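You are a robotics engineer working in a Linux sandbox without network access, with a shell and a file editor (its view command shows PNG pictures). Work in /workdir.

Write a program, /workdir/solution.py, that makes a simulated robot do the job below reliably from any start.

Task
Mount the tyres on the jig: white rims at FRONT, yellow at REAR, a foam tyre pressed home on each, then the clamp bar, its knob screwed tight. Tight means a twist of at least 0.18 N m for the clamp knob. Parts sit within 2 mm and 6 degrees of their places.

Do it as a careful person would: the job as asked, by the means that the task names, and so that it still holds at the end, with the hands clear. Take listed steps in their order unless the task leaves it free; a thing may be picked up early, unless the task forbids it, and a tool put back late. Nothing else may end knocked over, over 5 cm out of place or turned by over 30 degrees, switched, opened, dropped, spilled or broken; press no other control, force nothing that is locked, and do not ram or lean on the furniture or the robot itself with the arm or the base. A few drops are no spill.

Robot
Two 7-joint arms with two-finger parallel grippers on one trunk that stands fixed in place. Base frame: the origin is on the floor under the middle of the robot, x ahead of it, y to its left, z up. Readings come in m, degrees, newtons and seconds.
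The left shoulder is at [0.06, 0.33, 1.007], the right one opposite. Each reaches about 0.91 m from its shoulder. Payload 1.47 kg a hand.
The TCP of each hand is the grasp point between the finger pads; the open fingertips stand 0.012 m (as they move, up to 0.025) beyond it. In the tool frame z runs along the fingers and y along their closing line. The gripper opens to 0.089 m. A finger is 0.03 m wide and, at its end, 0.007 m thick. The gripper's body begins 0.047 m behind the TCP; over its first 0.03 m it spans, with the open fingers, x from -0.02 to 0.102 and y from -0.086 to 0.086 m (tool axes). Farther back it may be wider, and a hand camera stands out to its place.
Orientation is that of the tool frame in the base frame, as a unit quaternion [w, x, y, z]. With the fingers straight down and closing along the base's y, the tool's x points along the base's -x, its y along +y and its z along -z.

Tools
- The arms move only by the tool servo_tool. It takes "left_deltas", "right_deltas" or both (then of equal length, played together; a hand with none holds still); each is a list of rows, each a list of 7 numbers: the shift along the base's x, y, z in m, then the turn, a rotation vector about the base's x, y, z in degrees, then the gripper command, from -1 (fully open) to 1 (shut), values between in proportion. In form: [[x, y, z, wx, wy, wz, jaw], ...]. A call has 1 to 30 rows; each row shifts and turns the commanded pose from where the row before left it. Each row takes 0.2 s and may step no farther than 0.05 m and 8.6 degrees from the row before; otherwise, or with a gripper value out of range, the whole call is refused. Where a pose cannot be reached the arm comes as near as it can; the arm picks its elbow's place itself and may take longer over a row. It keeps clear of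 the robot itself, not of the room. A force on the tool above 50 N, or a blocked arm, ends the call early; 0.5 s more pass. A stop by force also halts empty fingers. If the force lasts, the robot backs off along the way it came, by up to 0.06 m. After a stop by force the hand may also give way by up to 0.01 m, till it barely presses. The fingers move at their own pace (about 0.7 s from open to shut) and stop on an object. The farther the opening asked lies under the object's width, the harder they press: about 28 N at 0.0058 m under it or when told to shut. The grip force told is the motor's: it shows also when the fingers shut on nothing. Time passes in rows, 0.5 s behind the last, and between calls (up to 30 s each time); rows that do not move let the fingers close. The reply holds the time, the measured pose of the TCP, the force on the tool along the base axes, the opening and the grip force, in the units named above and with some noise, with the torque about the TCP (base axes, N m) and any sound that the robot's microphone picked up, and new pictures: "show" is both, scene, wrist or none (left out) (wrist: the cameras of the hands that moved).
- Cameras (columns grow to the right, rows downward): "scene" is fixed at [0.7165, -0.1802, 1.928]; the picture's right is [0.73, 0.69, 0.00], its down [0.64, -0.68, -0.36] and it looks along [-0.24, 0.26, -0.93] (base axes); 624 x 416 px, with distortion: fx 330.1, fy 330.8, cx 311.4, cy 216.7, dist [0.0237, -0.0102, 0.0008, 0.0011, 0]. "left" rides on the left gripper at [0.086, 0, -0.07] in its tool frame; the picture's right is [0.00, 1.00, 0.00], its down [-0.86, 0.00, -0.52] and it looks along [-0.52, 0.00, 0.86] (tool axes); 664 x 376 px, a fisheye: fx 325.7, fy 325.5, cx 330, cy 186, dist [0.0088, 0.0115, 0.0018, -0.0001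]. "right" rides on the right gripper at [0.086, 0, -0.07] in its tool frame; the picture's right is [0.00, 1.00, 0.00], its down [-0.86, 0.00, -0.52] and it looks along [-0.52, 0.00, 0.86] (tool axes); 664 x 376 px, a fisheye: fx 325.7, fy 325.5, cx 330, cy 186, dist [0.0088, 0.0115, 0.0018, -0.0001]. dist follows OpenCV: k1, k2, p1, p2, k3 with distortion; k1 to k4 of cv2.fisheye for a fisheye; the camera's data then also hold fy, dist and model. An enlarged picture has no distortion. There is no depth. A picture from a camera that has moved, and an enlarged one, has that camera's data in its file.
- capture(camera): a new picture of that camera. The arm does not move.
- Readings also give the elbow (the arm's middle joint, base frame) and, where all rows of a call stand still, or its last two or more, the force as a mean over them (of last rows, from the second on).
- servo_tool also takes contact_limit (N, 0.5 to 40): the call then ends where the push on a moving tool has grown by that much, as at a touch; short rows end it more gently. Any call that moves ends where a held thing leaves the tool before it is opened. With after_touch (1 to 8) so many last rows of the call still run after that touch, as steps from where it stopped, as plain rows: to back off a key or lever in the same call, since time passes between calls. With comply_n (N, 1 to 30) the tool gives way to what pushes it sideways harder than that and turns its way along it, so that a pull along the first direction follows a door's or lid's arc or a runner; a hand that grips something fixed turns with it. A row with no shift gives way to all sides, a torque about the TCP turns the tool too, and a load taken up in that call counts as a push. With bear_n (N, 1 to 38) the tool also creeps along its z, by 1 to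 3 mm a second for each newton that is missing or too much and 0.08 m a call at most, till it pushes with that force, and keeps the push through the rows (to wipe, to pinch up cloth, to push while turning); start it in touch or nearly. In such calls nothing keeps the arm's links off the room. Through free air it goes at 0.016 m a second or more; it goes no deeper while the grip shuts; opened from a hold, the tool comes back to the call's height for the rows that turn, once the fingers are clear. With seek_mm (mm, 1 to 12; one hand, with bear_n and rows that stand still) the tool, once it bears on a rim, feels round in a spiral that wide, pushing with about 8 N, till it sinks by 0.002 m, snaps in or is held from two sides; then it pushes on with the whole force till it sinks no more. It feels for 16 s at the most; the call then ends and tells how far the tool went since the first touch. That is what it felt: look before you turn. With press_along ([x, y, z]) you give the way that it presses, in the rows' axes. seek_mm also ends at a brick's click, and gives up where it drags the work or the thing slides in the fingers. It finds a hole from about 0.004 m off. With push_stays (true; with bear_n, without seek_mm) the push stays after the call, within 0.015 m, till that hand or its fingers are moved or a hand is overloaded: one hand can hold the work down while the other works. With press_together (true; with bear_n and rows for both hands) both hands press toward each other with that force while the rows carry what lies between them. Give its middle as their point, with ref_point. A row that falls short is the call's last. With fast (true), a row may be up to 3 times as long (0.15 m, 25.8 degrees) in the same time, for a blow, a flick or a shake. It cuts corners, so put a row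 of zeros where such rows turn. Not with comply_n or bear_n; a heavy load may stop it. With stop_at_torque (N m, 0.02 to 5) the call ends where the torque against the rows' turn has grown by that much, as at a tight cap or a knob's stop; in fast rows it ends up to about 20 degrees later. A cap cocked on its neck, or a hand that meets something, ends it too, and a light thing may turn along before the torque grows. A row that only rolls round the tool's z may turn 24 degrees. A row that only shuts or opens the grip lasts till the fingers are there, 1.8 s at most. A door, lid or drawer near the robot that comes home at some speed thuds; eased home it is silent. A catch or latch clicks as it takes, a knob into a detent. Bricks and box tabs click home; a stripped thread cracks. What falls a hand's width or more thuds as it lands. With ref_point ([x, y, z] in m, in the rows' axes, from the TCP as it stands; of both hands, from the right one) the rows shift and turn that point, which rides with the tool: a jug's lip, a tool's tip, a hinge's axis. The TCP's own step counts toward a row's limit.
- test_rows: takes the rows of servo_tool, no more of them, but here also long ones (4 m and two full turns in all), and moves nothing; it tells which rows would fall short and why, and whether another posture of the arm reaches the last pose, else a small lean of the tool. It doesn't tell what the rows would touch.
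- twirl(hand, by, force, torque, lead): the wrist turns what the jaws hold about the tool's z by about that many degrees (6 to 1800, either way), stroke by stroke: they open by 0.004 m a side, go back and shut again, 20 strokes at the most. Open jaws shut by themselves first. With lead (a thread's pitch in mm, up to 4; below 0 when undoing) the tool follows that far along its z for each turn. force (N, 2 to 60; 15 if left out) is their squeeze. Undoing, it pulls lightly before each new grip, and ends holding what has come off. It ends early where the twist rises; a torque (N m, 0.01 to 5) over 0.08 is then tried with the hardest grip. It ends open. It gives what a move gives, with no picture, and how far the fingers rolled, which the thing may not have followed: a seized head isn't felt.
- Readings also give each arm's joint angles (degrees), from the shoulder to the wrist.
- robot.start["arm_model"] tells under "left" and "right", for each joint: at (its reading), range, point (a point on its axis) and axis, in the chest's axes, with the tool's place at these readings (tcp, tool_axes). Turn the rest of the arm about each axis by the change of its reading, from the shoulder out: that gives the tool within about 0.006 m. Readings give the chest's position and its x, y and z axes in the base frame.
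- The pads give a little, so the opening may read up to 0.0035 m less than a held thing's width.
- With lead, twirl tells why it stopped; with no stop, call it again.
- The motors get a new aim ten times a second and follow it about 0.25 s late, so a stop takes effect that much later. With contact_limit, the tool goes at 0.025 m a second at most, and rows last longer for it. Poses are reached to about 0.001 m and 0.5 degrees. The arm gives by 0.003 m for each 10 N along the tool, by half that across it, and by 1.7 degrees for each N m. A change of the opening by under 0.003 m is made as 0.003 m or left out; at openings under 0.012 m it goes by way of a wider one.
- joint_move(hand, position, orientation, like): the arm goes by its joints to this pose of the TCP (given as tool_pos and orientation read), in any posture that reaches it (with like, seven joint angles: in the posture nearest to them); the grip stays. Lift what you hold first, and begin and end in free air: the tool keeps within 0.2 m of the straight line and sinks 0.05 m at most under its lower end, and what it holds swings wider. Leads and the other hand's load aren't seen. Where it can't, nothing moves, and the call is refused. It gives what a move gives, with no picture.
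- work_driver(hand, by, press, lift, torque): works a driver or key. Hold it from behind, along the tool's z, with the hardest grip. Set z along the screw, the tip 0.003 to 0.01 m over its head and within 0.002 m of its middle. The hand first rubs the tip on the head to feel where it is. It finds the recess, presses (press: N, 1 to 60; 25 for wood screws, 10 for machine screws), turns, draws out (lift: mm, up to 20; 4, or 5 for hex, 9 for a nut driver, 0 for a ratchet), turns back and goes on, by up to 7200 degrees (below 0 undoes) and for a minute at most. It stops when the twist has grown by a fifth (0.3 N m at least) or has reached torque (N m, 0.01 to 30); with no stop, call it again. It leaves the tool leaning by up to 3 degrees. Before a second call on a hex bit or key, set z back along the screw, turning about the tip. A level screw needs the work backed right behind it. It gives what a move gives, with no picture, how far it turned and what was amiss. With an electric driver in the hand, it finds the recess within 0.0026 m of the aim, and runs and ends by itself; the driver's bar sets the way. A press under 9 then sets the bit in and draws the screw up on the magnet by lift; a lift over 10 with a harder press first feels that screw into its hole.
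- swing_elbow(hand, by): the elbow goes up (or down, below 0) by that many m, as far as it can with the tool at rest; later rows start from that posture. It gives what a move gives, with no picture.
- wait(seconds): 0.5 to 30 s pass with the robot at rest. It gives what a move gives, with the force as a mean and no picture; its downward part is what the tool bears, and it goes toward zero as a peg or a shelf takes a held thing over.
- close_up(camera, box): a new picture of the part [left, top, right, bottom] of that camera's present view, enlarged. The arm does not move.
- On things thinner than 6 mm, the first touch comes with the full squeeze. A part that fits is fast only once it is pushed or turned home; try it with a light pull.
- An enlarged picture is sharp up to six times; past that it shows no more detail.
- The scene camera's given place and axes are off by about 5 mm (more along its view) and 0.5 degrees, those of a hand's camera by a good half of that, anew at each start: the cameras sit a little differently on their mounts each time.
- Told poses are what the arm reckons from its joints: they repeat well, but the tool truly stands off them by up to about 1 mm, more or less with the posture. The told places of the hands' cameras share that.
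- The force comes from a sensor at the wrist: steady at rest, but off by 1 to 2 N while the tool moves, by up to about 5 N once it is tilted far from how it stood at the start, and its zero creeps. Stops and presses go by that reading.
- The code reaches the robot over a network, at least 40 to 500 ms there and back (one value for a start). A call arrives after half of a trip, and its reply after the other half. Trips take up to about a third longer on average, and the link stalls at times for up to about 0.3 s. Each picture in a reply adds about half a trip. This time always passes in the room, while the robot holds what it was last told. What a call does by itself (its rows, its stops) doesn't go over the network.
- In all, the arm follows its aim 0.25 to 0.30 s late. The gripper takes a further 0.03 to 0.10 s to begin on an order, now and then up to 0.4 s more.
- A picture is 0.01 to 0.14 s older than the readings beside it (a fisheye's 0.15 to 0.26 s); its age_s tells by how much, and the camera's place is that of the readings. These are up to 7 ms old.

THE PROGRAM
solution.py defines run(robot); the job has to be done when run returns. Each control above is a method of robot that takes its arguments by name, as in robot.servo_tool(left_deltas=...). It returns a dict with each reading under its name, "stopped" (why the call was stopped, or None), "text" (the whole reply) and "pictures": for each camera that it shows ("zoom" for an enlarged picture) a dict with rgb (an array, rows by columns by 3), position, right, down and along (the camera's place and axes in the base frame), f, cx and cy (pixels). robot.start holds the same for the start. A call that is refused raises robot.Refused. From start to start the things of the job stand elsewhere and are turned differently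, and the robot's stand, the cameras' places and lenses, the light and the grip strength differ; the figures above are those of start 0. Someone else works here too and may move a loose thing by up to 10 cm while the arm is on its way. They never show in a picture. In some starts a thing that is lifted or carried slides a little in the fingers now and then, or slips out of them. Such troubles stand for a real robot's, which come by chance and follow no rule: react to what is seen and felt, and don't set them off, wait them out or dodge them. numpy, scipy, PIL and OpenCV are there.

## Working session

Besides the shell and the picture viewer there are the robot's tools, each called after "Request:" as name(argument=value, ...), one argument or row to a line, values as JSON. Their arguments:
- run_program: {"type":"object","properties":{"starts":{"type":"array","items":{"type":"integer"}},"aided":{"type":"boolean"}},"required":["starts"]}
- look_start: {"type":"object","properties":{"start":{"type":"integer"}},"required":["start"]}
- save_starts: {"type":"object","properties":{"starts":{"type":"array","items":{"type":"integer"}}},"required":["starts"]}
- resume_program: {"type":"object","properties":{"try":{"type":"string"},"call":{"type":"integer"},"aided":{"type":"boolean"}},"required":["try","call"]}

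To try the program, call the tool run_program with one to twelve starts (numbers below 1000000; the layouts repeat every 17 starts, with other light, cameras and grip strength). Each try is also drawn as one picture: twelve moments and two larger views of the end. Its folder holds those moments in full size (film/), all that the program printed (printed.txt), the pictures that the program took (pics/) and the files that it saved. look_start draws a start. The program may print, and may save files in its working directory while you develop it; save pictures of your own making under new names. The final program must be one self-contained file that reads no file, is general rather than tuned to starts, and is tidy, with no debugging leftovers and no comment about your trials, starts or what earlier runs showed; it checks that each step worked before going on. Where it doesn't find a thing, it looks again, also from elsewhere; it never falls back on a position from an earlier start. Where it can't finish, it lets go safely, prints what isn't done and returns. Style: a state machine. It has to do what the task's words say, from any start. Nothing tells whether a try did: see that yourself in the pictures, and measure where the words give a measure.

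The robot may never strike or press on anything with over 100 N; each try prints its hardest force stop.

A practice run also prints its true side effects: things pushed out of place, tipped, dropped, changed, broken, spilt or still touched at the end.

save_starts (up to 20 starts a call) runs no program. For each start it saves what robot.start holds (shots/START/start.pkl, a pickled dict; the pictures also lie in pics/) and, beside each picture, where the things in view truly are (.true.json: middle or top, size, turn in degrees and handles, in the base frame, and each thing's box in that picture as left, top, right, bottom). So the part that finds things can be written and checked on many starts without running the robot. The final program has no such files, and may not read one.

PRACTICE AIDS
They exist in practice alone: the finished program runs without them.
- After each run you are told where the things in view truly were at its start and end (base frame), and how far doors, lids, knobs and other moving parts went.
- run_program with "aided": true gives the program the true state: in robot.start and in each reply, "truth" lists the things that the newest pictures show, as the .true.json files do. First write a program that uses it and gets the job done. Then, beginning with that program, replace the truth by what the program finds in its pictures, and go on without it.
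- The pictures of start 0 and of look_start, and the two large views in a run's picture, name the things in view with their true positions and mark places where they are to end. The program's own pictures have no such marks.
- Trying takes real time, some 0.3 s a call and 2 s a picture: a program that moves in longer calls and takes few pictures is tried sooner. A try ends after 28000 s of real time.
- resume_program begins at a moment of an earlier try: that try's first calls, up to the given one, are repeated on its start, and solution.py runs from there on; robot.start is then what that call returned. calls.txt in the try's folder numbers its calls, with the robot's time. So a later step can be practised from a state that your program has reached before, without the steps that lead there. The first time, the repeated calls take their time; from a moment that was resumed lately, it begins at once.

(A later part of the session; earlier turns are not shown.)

Request:
run_program(
  starts=[124,125,126,127,128,129,130,131,132,133,134,135],
)

```text
start 124: the program ran to its end; ended at 596 s after 296 calls; force stops 0; side effects: none; picture: runs/030_start124/film.png
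truly, at the start (base frame, m): white rim middle [0.457, 0.034, 0.833], turned -102.0 degrees; white rim middle [0.411, 0.24, 0.833], turned -60.0 degrees; yellow rim middle [0.571, 0.237, 0.833], turned -97.0 degrees; yellow rim middle [0.415, 0.147, 0.833], turned -55.0 degrees; clamp bar middle [0.373, -0.078, 0.825], turned -90.0 degrees; foam tyre middle [0.413, -0.311, 0.832], turned -83.0 degrees; foam tyre middle [0.447, -0.441, 0.832], turned -89.0 degrees; foam tyre middle [0.498, -0.274, 0.832], turned -179.0 degrees; foam tyre middle [0.547, -0.439, 0.832], turned 156.0 degrees; clamp knob middle [0.446, -0.075, 0.83], turned -97.0 degrees; lid middle [0.72, 0.22, 0.983], turned -90.0 degrees; fuel bottle middle [0.72, 0.22, 0.904], turned -90.0 degrees
truly, at the end (base frame, m): white rim middle [0.535, -0.024, 0.845], turned -150.0 degrees; white rim middle [0.535, 0.054, 0.845], turned -90.0 degrees; yellow rim middle [0.535, -0.194, 0.845], turned -90.0 degrees; yellow rim middle [0.535, -0.116, 0.845], turned -28.0 degrees; clamp bar middle [0.535, -0.07, 0.863], turned -90.0 degrees; foam tyre middle [0.535, 0.054, 0.846], turned -83.0 degrees; foam tyre middle [0.535, -0.024, 0.846], turned -89.0 degrees; foam tyre middle [0.535, -0.116, 0.846], turned -179.0 degrees; foam tyre middle [0.535, -0.194, 0.846], turned 157.0 degrees; clamp knob middle [0.535, -0.07, 0.878], turned -142.0 degrees; receiver cover middle [0.405, 0.523, 0.752], turned -85.0 degrees; hump battery middle [0.48, 0.523, 0.749], turned -84.0 degrees; radio receiver middle [0.415, 0.623, 0.748], turned -98.0 degrees; servo middle [0.565, 0.494, 0.762], turned -102.0 degrees; servo middle [0.565, 0.566, 0.762], turned -82.0 degrees
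truly, parts that move: front left steering knuckle turns from -18 (shut) to 18 (open) degrees: -0 at the start, -0 to -0 on the way, -0 at the end; front left suspension arm turns from 0 (shut) to 4 (open) degrees: -0 at the start, -0 to -0 on the way, -0 at the end; front left tie rod turns from -20 (shut) to 20 (open) degrees: 0 at the start, 0 to 0 on the way, 0 at the end; front right suspension arm turns from 0 (shut) to 4 (open) degrees: -0 at the start, -0 to -0 on the way, -0 at the end; front belt pulley turns from 0 (shut) to 360 (open) degrees: 1.4 at the start, 1.4 to 1.4 on the way, 1.4 at the end; front right steering knuckle turns from -18 (shut) to 18 (open) degrees: -0 at the start, -0 to -0 on the way, -0 at the end
All parts are mounted.

start 125: the program ran to its end; ended at 751 s after 313 calls; force stops 0; side effects: none; picture: runs/030_start125/film.png
truly, at the start (base frame, m): white rim middle [0.629, 0.196, 0.833], turned -84.0 degrees; white rim middle [0.507, 0.297, 0.833], turned -79.0 degrees; yellow rim middle [0.634, 0.33, 0.833], turned -40.0 degrees; yellow rim middle [0.545, 0.101, 0.833], turned -26.0 degrees; clamp bar middle [0.478, -0.025, 0.825], turned -88.0 degrees; foam tyre middle [0.517, -0.261, 0.832], turned -92.0 degrees; foam tyre middle [0.537, -0.361, 0.832], turned -72.0 degrees; foam tyre middle [0.68, -0.23, 0.832], turned -77.0 degrees; foam tyre middle [0.685, -0.351, 0.832], turned -91.0 degrees; clamp knob middle [0.554, -0.017, 0.83], turned -93.0 degrees
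truly, at the end (base frame, m): white rim middle [0.635, 0.026, 0.845], turned -90.0 degrees; white rim middle [0.635, 0.104, 0.845], turned -90.0 degrees; yellow rim middle [0.635, -0.144, 0.845], turned -30.0 degrees; yellow rim middle [0.635, -0.066, 0.845], turned -30.0 degrees; clamp bar middle [0.635, -0.02, 0.863], turned -90.0 degrees; foam tyre middle [0.635, 0.104, 0.846], turned -92.0 degrees; foam tyre middle [0.635, 0.026, 0.846], turned -71.0 degrees; foam tyre middle [0.635, -0.066, 0.846], turned -77.0 degrees; foam tyre middle [0.635, -0.144, 0.846], turned -91.0 degrees; clamp knob middle [0.635, -0.02, 0.878], turned -131.0 degrees; receiver cover middle [0.505, 0.573, 0.752], turned -85.0 degrees; hump battery middle [0.58, 0.573, 0.749], turned -84.0 degrees
truly, parts that move: charger current dial turns from 0 (shut) to 90 (open) degrees: 0 at the start, 0 to 0 on the way, 0 at the end; front left suspension arm turns from 0 (shut) to 4 (open) degrees: -0 at the start, -0 to -0 on the way, -0 at the end; front right suspension arm turns from 0 (shut) to 4 (open) degrees: -0 at the start, -0 to -0 on the way, -0 at the end; front right steering knuckle turns from -18 (shut) to 18 (open) degrees: -0 at the start, -0 to -0 on the way, -0 at the end; front left steering knuckle turns from -18 (shut) to 18 (open) degrees: -0 at the start, -0 to -0 on the way, -0 at the end
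All parts are mounted.

start 126: the program ran to its end; ended at 659 s after 299 calls; force stops 0; side effects: none; picture: runs/030_start126/film.png
truly, at the start (base frame, m): white rim middle [0.633, 0.178, 0.833], turned -106.0 degrees; white rim middle [0.441, 0.297, 0.833], turned -60.0 degrees; yellow rim middle [0.614, 0.289, 0.833], turned -70.0 degrees; yellow rim middle [0.54, 0.201, 0.833], turned -23.0 degrees; clamp bar middle [0.427, 0.02, 0.825], turned -89.0 degrees; foam tyre middle [0.465, -0.258, 0.832], turned -90.0 degrees; foam tyre middle [0.493, -0.389, 0.832], turned -87.0 degrees; foam tyre middle [0.552, -0.238, 0.832], turned 104.0 degrees; foam tyre middle [0.575, -0.359, 0.832], turned -95.0 degrees; clamp knob middle [0.489, 0.073, 0.83], turned -116.0 degrees; lid middle [0.77, 0.27, 0.983], turned -90.0 degrees
truly, at the end (base frame, m): white rim middle [0.585, 0.026, 0.845], turned -90.0 degrees; white rim middle [0.585, 0.104, 0.845], turned -90.0 degrees; yellow rim middle [0.585, -0.144, 0.845], turned -30.0 degrees; yellow rim middle [0.585, -0.066, 0.845], turned -30.0 degrees; clamp bar middle [0.585, -0.02, 0.863], turned -90.0 degrees; foam tyre middle [0.585, 0.104, 0.846], turned -90.0 degrees; foam tyre middle [0.585, 0.026, 0.846], turned -86.0 degrees; foam tyre middle [0.585, -0.066, 0.846], turned 104.0 degrees; foam tyre middle [0.585, -0.144, 0.846], turned -95.0 degrees; clamp knob middle [0.585, -0.02, 0.878], turned -150.0 degrees; receiver cover middle [0.455, 0.573, 0.752], turned -85.0 degrees; hump battery middle [0.53, 0.573, 0.749], turned -84.0 degrees; radio receiver middle [0.465, 0.673, 0.748], turned -98.0 degrees
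truly, parts that move: charger start key slides from 0 (shut) to 2 (open) mm: -0 at the start, -0 to -0 on the way, -0 at the end; charger current dial turns from 0 (shut) to 90 (open) degrees: 0 at the start, 0 to 0 on the way, 0 at the end; front left steering knuckle turns from -18 (shut) to 18 (open) degrees: -0 at the start, -0 to -0 on the way, -0 at the end; front left suspension arm turns from 0 (shut) to 4 (open) degrees: -0 at the start, -0 to -0 on the way, -0 at the end; front right suspension arm turns from 0 (shut) to 4 (open) degrees: -0 at the start, -0 to -0 on the way, -0 at the end; front right steering knuckle turns from -18 (shut) to 18 (open) degrees: -0 at the start, -0 to -0 on the way, -0 at the end
All parts are mounted.

start 127: the program ran to its end; ended at 597 s after 292 calls; force stops 0; side effects: none; picture: runs/030_start127/film.png
truly, at the start (base frame, m): white rim middle [0.604, 0.356, 0.833], turned -100.0 degrees; white rim middle [0.492, 0.456, 0.833], turned -74.0 degrees; yellow rim middle [0.606, 0.459, 0.833], turned -61.0 degrees; yellow rim middle [0.518, 0.333, 0.833], turned -40.0 degrees; clamp bar middle [0.419, 0.058, 0.825], turned -87.0 degrees; foam tyre middle [0.504, -0.117, 0.832], turned -82.0 degrees; foam tyre middle [0.5, -0.238, 0.832], turned -107.0 degrees; foam tyre middle [0.61, -0.077, 0.832], turned -53.0 degrees; foam tyre middle [0.625, -0.216, 0.832], turned -76.0 degrees; clamp knob middle [0.504, 0.024, 0.83], turned -62.0 degrees
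truly, at the end (base frame, m): white rim middle [0.585, 0.176, 0.845], turned -90.0 degrees; white rim middle [0.585, 0.254, 0.845], turned -90.0 degrees; yellow rim middle [0.585, 0.006, 0.845], turned -90.0 degrees; yellow rim middle [0.585, 0.084, 0.845], turned -30.0 degrees; clamp bar middle [0.584, 0.13, 0.863], turned -90.0 degrees; foam tyre middle [0.585, 0.254, 0.846], turned -82.0 degrees; foam tyre middle [0.585, 0.084, 0.846], turned -108.0 degrees; foam tyre middle [0.585, 0.176, 0.846], turned -53.0 degrees; foam tyre middle [0.585, 0.006, 0.846], turned -75.0 degrees; clamp knob middle [0.585, 0.13, 0.878], turned -97.0 degrees; red plug middle [0.515, -0.693, 0.826], turned -90.0 degrees; receiver cover middle [0.455, 0.723, 0.752], turned -85.0 degrees
truly, parts that move: charger start key slides from 0 (shut) to 2 (open) mm: -0 at the start, -0 to -0 on the way, -0 at the end; charger current dial turns from 0 (shut) to 90 (open) degrees: 0 at the start, 0 to 0 on the way, 0 at the end; front left suspension arm turns from 0 (shut) to 4 (open) degrees: -0 at the start, -0 to -0 on the way, -0 at the end; front right suspension arm turns from 0 (shut) to 4 (open) degrees: -0 at the start, -0 to -0 on the way, -0 at the end; front right steering knuckle turns from -18 (shut) to 18 (open) degrees: -0 at the start, -0 to -0 on the way, -0 at the end; front left steering knuckle turns from -18 (shut) to 18 (open) degrees: -0 at the start, -0 to -0 on the way, -0 at the end
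All parts are mounted.

start 128: the program ran to its end; ended at 588 s after 290 calls; force stops 0; side effects: none; picture: runs/030_start128/film.png
truly, at the start (base frame, m): white rim middle [0.582, 0.209, 0.833], turned -81.0 degrees; white rim middle [0.481, 0.282, 0.833], turned -53.0 degrees; yellow rim middle [0.602, 0.328, 0.833], turned -68.0 degrees; yellow rim middle [0.49, 0.195, 0.833], turned -38.0 degrees; clamp bar middle [0.426, -0.034, 0.825], turned -87.0 degrees; foam tyre middle [0.504, -0.156, 0.832], turned -116.0 degrees; foam tyre middle [0.472, -0.301, 0.832], turned -121.0 degrees; foam tyre middle [0.627, -0.225, 0.832], turned -103.0 degrees; foam tyre middle [0.608, -0.325, 0.832], turned -61.0 degrees; clamp knob middle [0.509, 0.073, 0.83], turned -59.0 degrees; lid middle [0.77, 0.27, 0.983], turned -90.0 degrees; fuel bottle middle [0.77, 0.27, 0.904], turned -90.0 degrees
truly, at the end (base frame, m): white rim middle [0.585, 0.026, 0.845], turned -90.0 degrees; white rim middle [0.585, 0.104, 0.845], turned -90.0 degrees; yellow rim middle [0.585, -0.144, 0.845], turned -90.0 degrees; yellow rim middle [0.585, -0.066, 0.845], turned -30.0 degrees; clamp bar middle [0.585, -0.02, 0.863], turned -90.0 degrees; foam tyre middle [0.585, -0.144, 0.846], turned -57.0 degrees; foam tyre middle [0.585, -0.066, 0.846], turned -69.0 degrees; foam tyre middle [0.585, 0.026, 0.846], turned -103.0 degrees; foam tyre middle [0.585, 0.104, 0.846], turned -61.0 degrees; clamp knob middle [0.585, -0.02, 0.878], turned -168.0 degrees; receiver cover middle [0.455, 0.573, 0.752], turned -85.0 degrees; hump battery middle [0.53, 0.573, 0.749], turned -84.0 degrees; radio receiver middle [0.465, 0.673, 0.748], turned -98.0 degrees
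truly, parts that move: charger current dial turns from 0 (shut) to 90 (open) degrees: 0 at the start, 0 to 0 on the way, 0 at the end; front left steering knuckle turns from -18 (shut) to 18 (open) degrees: -0 at the start, -0 to -0 on the way, -0 at the end; front left suspension arm turns from 0 (shut) to 4 (open) degrees: -0 at the start, -0 to -0 on the way, -0 at the end; front right suspension arm turns from 0 (shut) to 4 (open) degrees: -0 at the start, -0 to -0 on the way, -0 at the end
All parts are mounted.

start 129: the program ran to its end; ended at 772 s after 334 calls; force stops 0; side effects: none; picture: runs/030_start129/film.png
truly, at the start (base frame, m): white rim middle [0.757, 0.299, 0.833], turned -74.0 degrees; white rim middle [0.601, 0.386, 0.833], turned -38.0 degrees; yellow rim middle [0.761, 0.384, 0.833], turned -85.0 degrees; yellow rim middle [0.667, 0.282, 0.833], turned -56.0 degrees; clamp bar middle [0.594, 0.074, 0.825], turned -91.0 degrees; foam tyre middle [0.58, -0.147, 0.832], turned -90.0 degrees; foam tyre middle [0.597, -0.261, 0.832], turned -59.0 degrees; foam tyre middle [0.75, -0.168, 0.832], turned -94.0 degrees; foam tyre middle [0.742, -0.277, 0.832], turned -127.0 degrees; clamp knob middle [0.654, 0.137, 0.83], turned -126.0 degrees
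truly, at the end (base frame, m): white rim middle [0.735, 0.126, 0.845], turned -90.0 degrees; white rim middle [0.735, 0.204, 0.845], turned -30.0 degrees; yellow rim middle [0.735, 0.034, 0.845], turned -90.0 degrees; yellow rim middle [0.735, -0.044, 0.845], turned -30.0 degrees; clamp bar middle [0.736, 0.08, 0.863], turned -90.0 degrees; foam tyre middle [0.735, 0.204, 0.846], turned -90.0 degrees; foam tyre middle [0.735, 0.126, 0.846], turned -56.0 degrees; foam tyre middle [0.735, -0.044, 0.846], turned -95.0 degrees; foam tyre middle [0.735, 0.034, 0.846], turned -127.0 degrees; clamp knob middle [0.735, 0.08, 0.878], turned -138.0 degrees
truly, parts that move: charger start key slides from 0 (shut) to 2 (open) mm: -0 at the start, -0 to -0 on the way, -0 at the end; charger current dial turns from 0 (shut) to 90 (open) degrees: 0 at the start, 0 to 0 on the way, 0 at the end; front left suspension arm turns from 0 (shut) to 4 (open) degrees: -0 at the start, -0 to -0 on the way, -0 at the end; front right suspension arm turns from 0 (shut) to 4 (open) degrees: -0 at the start, -0 to -0 on the way, -0 at the end; front right steering knuckle turns from -18 (shut) to 18 (open) degrees: -0 at the start, -0 to -0 on the way, -0 at the end
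All parts are mounted.

start 130: the program ran to its end; ended at 597 s after 301 calls; force stops 0; side effects: none; picture: runs/030_start130/film.png
truly, at the start (base frame, m): white rim middle [0.69, 0.355, 0.833], turned -86.0 degrees; white rim middle [0.59, 0.433, 0.833], turned -57.0 degrees; yellow rim middle [0.689, 0.449, 0.833], turned -52.0 degrees; yellow rim middle [0.595, 0.338, 0.833], turned -45.0 degrees; clamp bar middle [0.524, 0.193, 0.825], turned -89.0 degrees; foam tyre middle [0.538, -0.111, 0.832], turned -77.0 degrees; foam tyre middle [0.581, -0.229, 0.832], turned -106.0 degrees; foam tyre middle [0.706, -0.075, 0.832], turned -59.0 degrees; foam tyre middle [0.685, -0.188, 0.832], turned -82.0 degrees; clamp knob middle [0.608, 0.105, 0.83], turned -81.0 degrees
truly, at the end (base frame, m): white rim middle [0.685, 0.254, 0.845], turned -90.0 degrees; white rim middle [0.685, 0.176, 0.845], turned -30.0 degrees; yellow rim middle [0.685, 0.006, 0.845], turned -30.0 degrees; yellow rim middle [0.685, 0.084, 0.845], turned -30.0 degrees; clamp bar middle [0.684, 0.129, 0.863], turned -90.0 degrees; foam tyre middle [0.685, 0.254, 0.846], turned -77.0 degrees; foam tyre middle [0.685, 0.084, 0.846], turned -106.0 degrees; foam tyre middle [0.685, 0.176, 0.846], turned -66.0 degrees; foam tyre middle [0.685, 0.006, 0.846], turned -83.0 degrees; clamp knob middle [0.685, 0.13, 0.878], turned 167.0 degrees
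truly, parts that move: charger current dial turns from 0 (shut) to 90 (open) degrees: 0 at the start, 0 to 0 on the way, 0 at the end; front left suspension arm turns from 0 (shut) to 4 (open) degrees: -0 at the start, -0 to -0 on the way, -0 at the end; front right steering knuckle turns from -18 (shut) to 18 (open) degrees: -0 at the start, -0 to -0 on the way, -0 at the end; front right suspension arm turns from 0 (shut) to 4 (open) degrees: -0 at the start, -0 to -0 on the way, -0 at the end
All parts are mounted.

start 131: the program ran to its end; ended at 647 s after 304 calls; force stops 0; side effects: none; picture: runs/030_start131/film.png
truly, at the start (base frame, m): white rim middle [0.544, 0.228, 0.833], turned -61.0 degrees; white rim middle [0.423, 0.344, 0.833], turned -55.0 degrees; yellow rim middle [0.584, 0.336, 0.833], turned -35.0 degrees; yellow rim middle [0.447, 0.22, 0.833], turned -23.0 degrees; clamp bar middle [0.377, 0.025, 0.825], turned -89.0 degrees; foam tyre middle [0.446, -0.196, 0.832], turned -89.0 degrees; foam tyre middle [0.422, -0.319, 0.832], turned 42.0 degrees; foam tyre middle [0.582, -0.216, 0.832], turned -98.0 degrees; foam tyre middle [0.548, -0.346, 0.832], turned -84.0 degrees; clamp knob middle [0.455, 0.124, 0.83], turned -80.0 degrees; lid middle [0.72, 0.32, 0.983], turned -90.0 degrees
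truly, at the end (base frame, m): white rim middle [0.535, 0.076, 0.845], turned -29.0 degrees; white rim middle [0.535, 0.154, 0.845], turned -90.0 degrees; yellow rim middle [0.535, -0.094, 0.845], turned -30.0 degrees; yellow rim middle [0.535, -0.016, 0.845], turned -30.0 degrees; clamp bar middle [0.535, 0.03, 0.863], turned -90.0 degrees; foam tyre middle [0.535, -0.016, 0.846], turned -89.0 degrees; foam tyre middle [0.535, 0.154, 0.846], turned 42.0 degrees; foam tyre middle [0.535, -0.094, 0.846], turned -98.0 degrees; foam tyre middle [0.535, 0.076, 0.846], turned -84.0 degrees; clamp knob middle [0.535, 0.03, 0.878], turned -110.0 degrees; receiver cover middle [0.405, 0.623, 0.752], turned -85.0 degrees; hump battery middle [0.48, 0.623, 0.749], turned -84.0 degrees; wheel nut middle [0.658, -0.532, 0.85], turned -57.0 degrees; front foam wheel middle [0.666, -0.527, 0.85], turned -57.0 degrees; front left steering knuckle middle [0.674, -0.522, 0.85], turned to -0.0 degrees (shut -18.0, open 18.0); servo middle [0.565, 0.594, 0.762], turned -102.0 degrees
truly, parts that move: front left steering knuckle turns from -18 (shut) to 18 (open) degrees: -0 at the start, -0 to -0 on the way, -0 at the end; charger current dial turns from 0 (shut) to 90 (open) degrees: 0 at the start, 0 to 0 on the way, 0 at the end; front left suspension arm turns from 0 (shut) to 4 (open) degrees: -0 at the start, -0 to -0 on the way, -0 at the end; front right suspension arm turns from 0 (shut) to 4 (open) degrees: -0 at the start, -0 to -0 on the way, -0 at the end; front right steering knuckle turns from -18 (shut) to 18 (open) degrees: -0 at the start, -0 to -0 on the way, -0 at the end
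All parts are mounted.

start 132: the program ran to its end; ended at 573 s after 304 calls; force stops 0; side effects: none; picture: runs/030_start132/film.png
truly, at the start (base frame, m): white rim middle [0.682, 0.25, 0.833], turned -79.0 degrees; white rim middle [0.504, 0.338, 0.833], turned -46.0 degrees; yellow rim middle [0.619, 0.364, 0.833], turned -76.0 degrees; yellow rim middle [0.562, 0.191, 0.833], turned -72.0 degrees; clamp bar middle [0.475, 0.047, 0.825], turned -88.0 degrees; foam tyre middle [0.558, -0.117, 0.832], turned -113.0 degrees; foam tyre middle [0.503, -0.296, 0.832], turned -62.0 degrees; foam tyre middle [0.684, -0.184, 0.832], turned -97.0 degrees; foam tyre middle [0.599, -0.342, 0.832], turned -87.0 degrees; clamp knob middle [0.571, -0.023, 0.83], turned 51.0 degrees; red plug middle [0.565, -0.793, 0.826], turned -90.0 degrees
truly, at the end (base frame, m): white rim middle [0.635, 0.076, 0.845], turned -90.0 degrees; white rim middle [0.635, 0.154, 0.845], turned -30.0 degrees; yellow rim middle [0.635, -0.016, 0.845], turned -90.0 degrees; yellow rim middle [0.635, -0.094, 0.845], turned -90.0 degrees; clamp bar middle [0.635, 0.03, 0.863], turned -90.0 degrees; foam tyre middle [0.635, 0.154, 0.846], turned 179.0 degrees; foam tyre middle [0.635, 0.076, 0.846], turned -62.0 degrees; foam tyre middle [0.635, -0.094, 0.846], turned -97.0 degrees; foam tyre middle [0.635, -0.016, 0.846], turned -87.0 degrees; clamp knob middle [0.635, 0.03, 0.878], turned 103.0 degrees; receiver cover middle [0.505, 0.623, 0.752], turned -85.0 degrees
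truly, parts that move: charger current dial turns from 0 (shut) to 90 (open) degrees: 0 at the start, 0 to 0 on the way, 0 at the end; front left steering knuckle turns from -18 (shut) to 18 (open) degrees: -0 at the start, -0 to -0 on the way, -0 at the end; front left suspension arm turns from 0 (shut) to 4 (open) degrees: -0 at the start, -0 to -0 on the way, -0 at the end; front left tie rod turns from -20 (shut) to 20 (open) degrees: 0 at the start, 0 to 0 on the way, 0 at the end; front right suspension arm turns from 0 (shut) to 4 (open) degrees: -0 at the start, -0 to -0 on the way, -0 at the end; front right steering knuckle turns from -18 (shut) to 18 (open) degrees: -0 at the start, -0 to -0 on the way, -0 at the end; front belt pulley turns from 0 (shut) to 360 (open) degrees: 1.4 at the start, 1.4 to 1.4 on the way, 1.4 at the end
All parts are mounted.

start 133: the program ran to its end; ended at 682 s after 295 calls; force stops 0; side effects: none; picture: runs/030_start133/film.png
truly, at the start (base frame, m): white rim middle [0.645, 0.297, 0.833], turned -82.0 degrees; white rim middle [0.497, 0.404, 0.833], turned -43.0 degrees; yellow rim middle [0.588, 0.385, 0.833], turned -82.0 degrees; yellow rim middle [0.542, 0.298, 0.833], turned -73.0 degrees; clamp bar middle [0.468, 0.107, 0.825], turned -93.0 degrees; foam tyre middle [0.501, -0.148, 0.832], turned -86.0 degrees; foam tyre middle [0.512, -0.261, 0.832], turned -63.0 degrees; foam tyre middle [0.639, -0.144, 0.832], turned -62.0 degrees; foam tyre middle [0.641, -0.272, 0.832], turned -57.0 degrees; clamp knob middle [0.559, -0.006, 0.83], turned -142.0 degrees
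truly, at the end (base frame, m): white rim middle [0.635, 0.126, 0.845], turned -90.0 degrees; white rim middle [0.635, 0.204, 0.845], turned -30.0 degrees; yellow rim middle [0.635, 0.034, 0.845], turned -89.0 degrees; yellow rim middle [0.635, -0.044, 0.845], turned -90.0 degrees; clamp bar middle [0.635, 0.08, 0.863], turned -90.0 degrees; foam tyre middle [0.635, 0.204, 0.846], turned -86.0 degrees; foam tyre middle [0.635, 0.126, 0.846], turned -63.0 degrees; foam tyre middle [0.635, 0.034, 0.846], turned -62.0 degrees; foam tyre middle [0.635, -0.044, 0.846], turned -59.0 degrees; clamp knob middle [0.635, 0.08, 0.878], turned 110.0 degrees; receiver cover middle [0.505, 0.673, 0.752], turned -85.0 degrees
truly, parts that move: charger start key slides from 0 (shut) to 2 (open) mm: -0 at the start, -0 to -0 on the way, -0 at the end; charger current dial turns from 0 (shut) to 90 (open) degrees: 0 at the start, 0 to 0 on the way, 0 at the end; front left steering knuckle turns from -18 (shut) to 18 (open) degrees: -0 at the start, -0 to -0 on the way, -0 at the end; front left suspension arm turns from 0 (shut) to 4 (open) degrees: -0 at the start, -0 to -0 on the way, -0 at the end; front right suspension arm turns from 0 (shut) to 4 (open) degrees: -0 at the start, -0 to -0 on the way, -0 at the end; front right steering knuckle turns from -18 (shut) to 18 (open) degrees: -0 at the start, -0 to -0 on the way, -0 at the end
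All parts are mounted.

start 134: the program ran to its end; ended at 696 s after 318 calls; force stops 0; side effects: none; picture: runs/030_start134/film.png
truly, at the start (base frame, m): white rim middle [0.714, 0.233, 0.833], turned -100.0 degrees; white rim middle [0.572, 0.357, 0.833], turned -59.0 degrees; yellow rim middle [0.674, 0.342, 0.833], turned -79.0 degrees; yellow rim middle [0.585, 0.228, 0.833], turned -33.0 degrees; clamp bar middle [0.518, -0.019, 0.825], turned -91.0 degrees; foam tyre middle [0.581, -0.183, 0.832], turned -86.0 degrees; foam tyre middle [0.592, -0.308, 0.832], turned -76.0 degrees; foam tyre middle [0.68, -0.174, 0.832], turned -109.0 degrees; foam tyre middle [0.704, -0.285, 0.832], turned -80.0 degrees; clamp knob middle [0.605, -0.071, 0.83], turned -108.0 degrees; receiver cover middle [0.555, 0.623, 0.752], turned -85.0 degrees; radio receiver middle [0.565, 0.723, 0.748], turned -98.0 degrees; red plug middle [0.615, -0.793, 0.826], turned -90.0 degrees; hump battery middle [0.63, 0.623, 0.749], turned -84.0 degrees
truly, at the end (base frame, m): white rim middle [0.685, 0.076, 0.845], turned -90.0 degrees; white rim middle [0.685, 0.154, 0.845], turned -90.0 degrees; yellow rim middle [0.685, -0.094, 0.845], turned -90.0 degrees; yellow rim middle [0.685, -0.016, 0.845], turned -30.0 degrees; clamp bar middle [0.685, 0.03, 0.863], turned -90.0 degrees; foam tyre middle [0.685, 0.154, 0.846], turned -94.0 degrees; foam tyre middle [0.685, 0.076, 0.846], turned -76.0 degrees; foam tyre middle [0.685, -0.016, 0.846], turned -109.0 degrees; foam tyre middle [0.685, -0.094, 0.846], turned -80.0 degrees; clamp knob middle [0.685, 0.03, 0.878], turned -143.0 degrees; receiver cover middle [0.555, 0.623, 0.752], turned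 -85.0 degrees
truly, parts that move: front left steering knuckle turns from -18 (shut) to 18 (open) degrees: -0 at the start, -0 to -0 on the way, -0 at the end; front left suspension arm turns from 0 (shut) to 4 (open) degrees: -0 at the start, -0 to -0 on the way, -0 at the end; front right suspension arm turns from 0 (shut) to 4 (open) degrees: -0 at the start, -0 to -0 on the way, -0 at the end; front belt pulley turns from 0 (shut) to 360 (open) degrees: 1.4 at the start, 1.4 to 1.4 on the way, 1.4 at the end
All parts are mounted.

start 135: the program ran to its end; ended at 644 s after 288 calls; force stops 0; side effects: none; picture: runs/030_start135/film.png
truly, at the start (base frame, m): white rim middle [0.6, 0.195, 0.833], turned -67.0 degrees; white rim middle [0.452, 0.299, 0.833], turned -29.0 degrees; yellow rim middle [0.639, 0.299, 0.833], turned -38.0 degrees; yellow rim middle [0.492, 0.14, 0.833], turned -13.0 degrees; clamp bar middle [0.42, 0.05, 0.825], turned -91.0 degrees; foam tyre middle [0.499, -0.157, 0.832], turned -106.0 degrees; foam tyre middle [0.482, -0.375, 0.832], turned -91.0 degrees; foam tyre middle [0.545, -0.266, 0.832], turned -58.0 degrees; foam tyre middle [0.609, -0.399, 0.832], turned 20.0 degrees; clamp knob middle [0.468, 0.029, 0.83], turned -93.0 degrees
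truly, at the end (base frame, m): white rim middle [0.585, 0.026, 0.845], turned -90.0 degrees; white rim middle [0.585, 0.104, 0.845], turned -30.0 degrees; yellow rim middle [0.585, -0.144, 0.845], turned -30.0 degrees; yellow rim middle [0.585, -0.066, 0.845], turned -30.0 degrees; clamp bar middle [0.585, -0.019, 0.863], turned -90.0 degrees; foam tyre middle [0.585, -0.144, 0.846], turned -53.0 degrees; foam tyre middle [0.585, 0.104, 0.846], turned -90.0 degrees; foam tyre middle [0.585, 0.026, 0.846], turned -58.0 degrees; foam tyre middle [0.585, -0.066, 0.846], turned 21.0 degrees; clamp knob middle [0.585, -0.02, 0.878], turned -126.0 degrees; receiver cover middle [0.455, 0.573, 0.752], turned -85.0 degrees; hump battery middle [0.53, 0.573, 0.749], turned -84.0 degrees; radio receiver middle [0.465, 0.673, 0.748], turned -98.0 degrees
truly, parts that move: charger start key slides from 0 (shut) to 2 (open) mm: -0 at the start, -0 to -0 on the way, -0 at the end; charger current dial turns from 0 (shut) to 90 (open) degrees: 0 at the start, 0 to 0 on the way, 0 at the end; front left steering knuckle turns from -18 (shut) to 18 (open) degrees: -0 at the start, -0 to -0 on the way, -0 at the end; front left suspension arm turns from 0 (shut) to 4 (open) degrees: -0 at the start, -0 to -0 on the way, -0 at the end; front right suspension arm turns from 0 (shut) to 4 (open) degrees: -0 at the start, -0 to -0 on the way, -0 at the end; front right steering knuckle turns from -18 (shut) to 18 (open) degrees: -0 at the start, -0 to -0 on the way, -0 at the end
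All parts are mounted.
```

```bash
cd /workdir && ls runs/030_start124 && tail -n 30 runs/030_start124/calls.txt | cut -c1-260 && for d in runs/030_start*; do echo $d $(cat $d/printed.txt | tr '\n' '|'); done; cp solution.py /workdir/v/solution_run030.py; md5sum solution.py
```

```text
calls.txt
film
film.png
pics
printed.txt
solution.py
267 524.4 s servo_tool
268 531.0 s servo_tool
269 532.7 s servo_tool
270 533.8 s servo_tool
271 535.7 s servo_tool
272 542.4 s servo_tool
273 544.0 s servo_tool
274 545.9 s servo_tool
275 552.6 s servo_tool
276 554.2 s servo_tool
277 555.3 s servo_tool
278 556.8 s servo_tool
279 563.5 s servo_tool
280 565.0 s servo_tool
281 566.4 s servo_tool
282 573.1 s servo_tool
283 574.8 s servo_tool
284 575.9 s servo_tool
285 577.4 s servo_tool
286 580.7 s servo_tool
287 581.8 s servo_tool
288 583.7 s servo_tool
289 584.9 s servo_tool
290 585.9 s servo_tool
291 588.6 s servo_tool
292 589.9 s servo_tool
293 590.0 s close_up
294 591.6 s servo_tool
295 594.9 s servo_tool
296 595.8 s joint_move
runs/030_start124 All parts are mounted.|
runs/030_start125 All parts are mounted.|
runs/030_start126 All parts are mounted.|
runs/030_start127 All parts are mounted.|
runs/030_start128 All parts are mounted.|
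runs/030_start129 All parts are mounted.|
runs/030_start130 All parts are mounted.|
runs/030_start131 All parts are mounted.|
runs/030_start132 All parts are mounted.|
runs/030_start133 All parts are mounted.|
runs/030_start134 All parts are mounted.|
runs/030_start135 All parts are mounted.|
ad8c5023fa4238d67532d5d83556b9c7  solution.py
```

View /workdir/runs/030_start129/film.png

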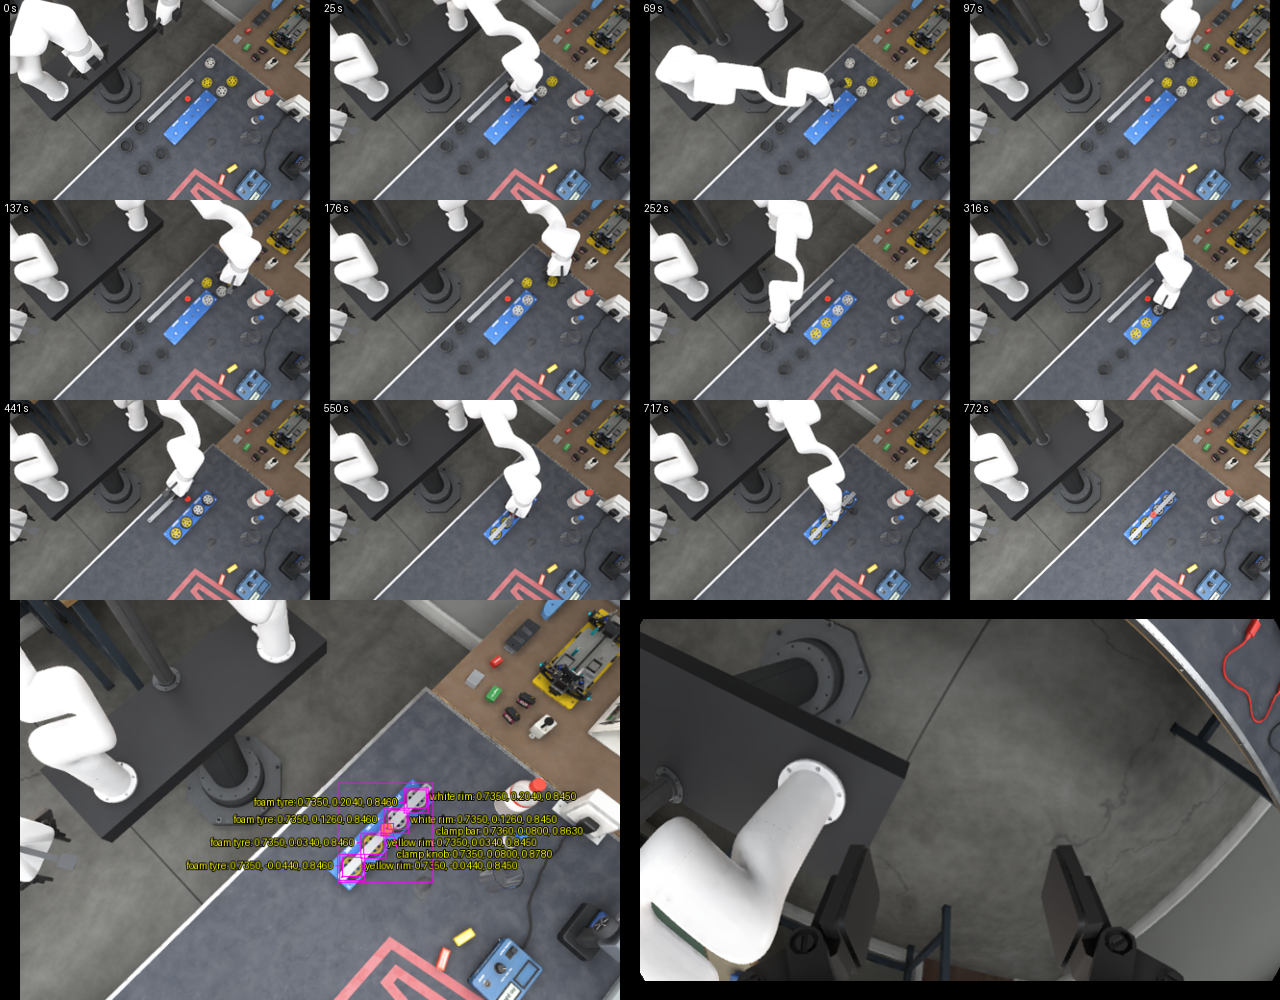

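```bash
cd /workdir && cat src/x_debug.py | head -80; ls runs | cut -d_ -f1 | uniq -c | tr '\n' ';'; echo; grep -l -i "thud\|left the tool\|leaves the tool\|slip" runs/*/log.txt runs/*/printed.txt 2>/dev/null | tr '\n' ' '
```

```text
# ======== development logging ========
np.set_printoptions(precision=1, suppress=True, linewidth=200)
import builtins as _b, pickle as _pk
_log = [None]
def print(*a, **k):
    if _log[0] is None: _log[0] = open('log.txt', 'w')
    _b.print(*a, **k, file=_log[0], flush=True)
    if not str(a[0]).startswith(' ') and '##' not in str(a[0]): _b.print(f'{_T[0]:.0f}', *a, **k)
_S = []
import time as _tm
_W0 = _tm.time(); _LIMIT = [1700]
_T = [0.0]; _N = [0]; _truth = []
def _wrap(cls, name, after=None, before=None):
    old = getattr(cls, name) if not isinstance(cls, dict) else cls[name]
    def new(*a, **k):
        if before: before(*a, **k)
        r = old(*a, **k)
        if after: after(r, *a, **k)
        return r
    if isinstance(cls, dict): cls[name] = new
    else: setattr(cls, name, new)
def _ang(f): return np.array([np.degrees(np.arcsin(-f[1, 2])), np.degrees(np.arcsin(f[0, 2])), heading_of(f)])
def _note(r, a, reply):
    _T[0] = reply['time_s']
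    if _T[0] > _LIMIT[0] or _tm.time() - _W0 > 1500: print('WATCHDOG'); raise SystemExit
    known = ('time_s', 'left_', 'right_', 'chest', 'left joints', 'right joints')
    extra = [l for l in reply.get('text', '').split('\n') if l and not l.startswith(known)]
    if _T[0] > 0:
        print(f"     {_T[0]:.1f} {a.name[0]} {a.tool[:3,3]*1e3} h{heading_of(a.tool):.1f} l{180-tilt_of(a.tool):.1f} F{a.force} Tz{a.torque[2]:.2f} op{a.opening*1e3:.1f} g{reply[a.name+'_finger_force']} q{np.round(reply[a.name+'_joint angles']).astype(int).tolist()}", (a.stopped or '')[:110], [e for e in extra if not e.startswith('stop')] or '')
_wrap(Arm, 'note', _note)
for _s in State:
    if _s.value:
        _wrap(Job, _s.value, before=lambda j, _s=_s: print(f'{_T[0]:.0f} ## {_s.name} {j.to_do[0] if j.to_do else ""}'))
def _plan(r, j):
    p = j.plan
    if p and r is State.APPROACH:
        print(f'  PLAN {p.arm.name} {"" if p.final else "RIGHTING "}cost {p.cost:.1f} part {p.part.frame[:3,3]*1e3} lean {180-tilt_of(p.grip):.0f} h {heading_of(p.part.frame@p.grip):.0f}>{heading_of(p.goal@p.grip):.0f}')
_wrap(Job, 'choose', _plan)
_wrap(Job, 'calibrate', lambda r, j: [print('  CAL', a.name, a.jig[:3, 3] * 1e3, f'{heading_of(a.jig):.2f}', np.round(a.mount, 2).tolist()) for a in j.arms])
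_wrap(Job, 'survey', lambda r, j: print('  LOOSE', [(p.name, (p.frame[:3, 3] * 1e3).round().tolist()) for p in j.loose]))
_last = [None]
_wrap(globals(), 'locate', lambda r, *a, **k: _last.__setitem__(0, r))
def _sight(r, j, guess, leeway):
    f, s = _last[0]
    a = j.plan.arm
    _S.append(dict(t=_T[0], name=j.plan.part.name, guess=guess, leeway=leeway, tool=a.tool, mount=a.mount, arm=a.name, frame=f, score=s, jig=a.jig, grip=j.plan.grip, goal=j.plan.goal, eye=r[1].eye))
    _pk.dump(_S, open('sights.pkl', 'wb'))
    print(f'  SIGHT {j.plan.part.name} {s:.2f} at {f[:3,3]*1e3} ang {_ang(f)} d {(f[:3,3]-guess[:3,3])*1e3} {turn_vector(f[:3,:3]@guess[:3,:3].T)}')
_wrap(Job, 'sight', _sight)
_wrap(globals(), 'read_letters', lambda r, *a: _N.__setitem__(0, len(r[0])))
_wrap(Job, 'sight_goal', lambda r, j, v: print(f'  GOAL n{_N[0]} {(j.goal[:3,3]-j.plan.goal[:3,3])*1e3} {wrap(heading_of(j.goal)-heading_of(j.plan.goal)):.2f}'))
_wrap(Job, 'gap', lambda r, j: print(f'  GAP {j.plan.part.name} {r*1e3:.1f} off {((j.plan.arm.tool@j.held)[:2,3]-j.goal[:2,3])*1e3} in tool {j.plan.arm.tool[:3,:3].T@np.r_[((j.plan.arm.tool@j.held)[:2,3]-j.goal[:2,3])*1e3,0]} {j.plan.arm.name} snaps {j.plan.arm.snaps}'))
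_wrap(Arm, 'twist', lambda r, a, ax: print(f'  TWIST {r:.3f}'))
_wrap(Job, 'measure_held', lambda r, j: print(f'  HELD {j.plan.arm.name} {j.plan.part.name} {(j.held[:3,3]-np.linalg.inv(j.plan.grip)[:3,3])*1e3} {turn_vector(j.held[:3,:3]@j.plan.grip[:3,:3])}'))

def _fs(r, views, name, point, known, floor):
    _F.append(dict(name=name, point=point, t=_T[0], known=[(p.name, p.frame) for p in known], truth=_truth[-1] if _truth else None, jig=pose([0, 0, point[2] - 0.02]),
                   views=[dict(rgb=v.rgb, eye=v.eye, axes=v.axes, focal=v.focal, centre=v.centre) for v in views]))
    _pk.dump(_F, open('drops.pkl', 'wb'))
    T = [f"{np.array(t['centre'])*1e3} t{t['tilt']}" for t in (_truth[-1] if _truth else []) if t['name'] == name and all(np.linalg.norm(t['centre'] - p.middle) > 0.008 for p in known if p.name == name)]
    print('STRAY' if r else ' STRAY', name, r and f'{r.middle*1e3} t{tilt_of(r.frame):.0f} {[round(float(support(v, v.edges, r.shape, r.frame)[0]), 2) for v in views]}', *T)
_F = []
_wrap(globals(), 'find_stray', _fs)
def _look(r, a, point, radius):
    if radius == 0.16 and 'truth' in a.robot.start: _truth.append(a.robot.capture(camera=a.name).get('truth'))
_wrap(Arm, 'look', _look)
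      1 002;      1 003;      1 004;      1 005;      1 006;      1 007;      1 008;      1 009;      1 010;      1 011;      1 012;      1 013;      6 014;      2 015;      1 016;      1 017;      1 018;      4 019;     12 020;      6 021;      4 022;      6 023;      1 024;      1 025;      3 026;      6 027;     12 028;     12 029;     12 030;
runs/020_start19/log.txt runs/020_start24/log.txt runs/020_start31/log.txt runs/021_start34/log.txt runs/021_start40/log.txt runs/023_start61/log.txt runs/023_start66/log.txt runs/026_start64/log.txt runs/027_start67/log.txt runs/027_start79/log.txt runs/015_start3/printed.txt runs/020_start19/printed.txt runs/020_start24/printed.txt runs/020_start31/printed.txt runs/021_start34/printed.txt runs/021_start40/printed.txt runs/023_start61/printed.txt runs/023_start66/printed.txt runs/026_start64/printed.txt runs/027_start67/printed.txt runs/027_start79/printed.txt 
```

```bash
cd /workdir && python3 - <<'E'
import glob, cv2, numpy as np
tiles=[]
for d in sorted(glob.glob('runs/030_start*')):
    p=sorted(glob.glob(d+'/pics/*.png'))[-1]
    im=cv2.imread(p); im=cv2.resize(im,(400,400),interpolation=cv2.INTER_AREA)
    cv2.putText(im,d[-3:],(5,22),0,0.7,(0,255,255),2)
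    tiles.append(im)
cv2.imwrite('v/end030.png',np.vstack([np.hstack(tiles[i:i+4]) for i in range(0,12,4)]))
E
```

```text
(no output)
```

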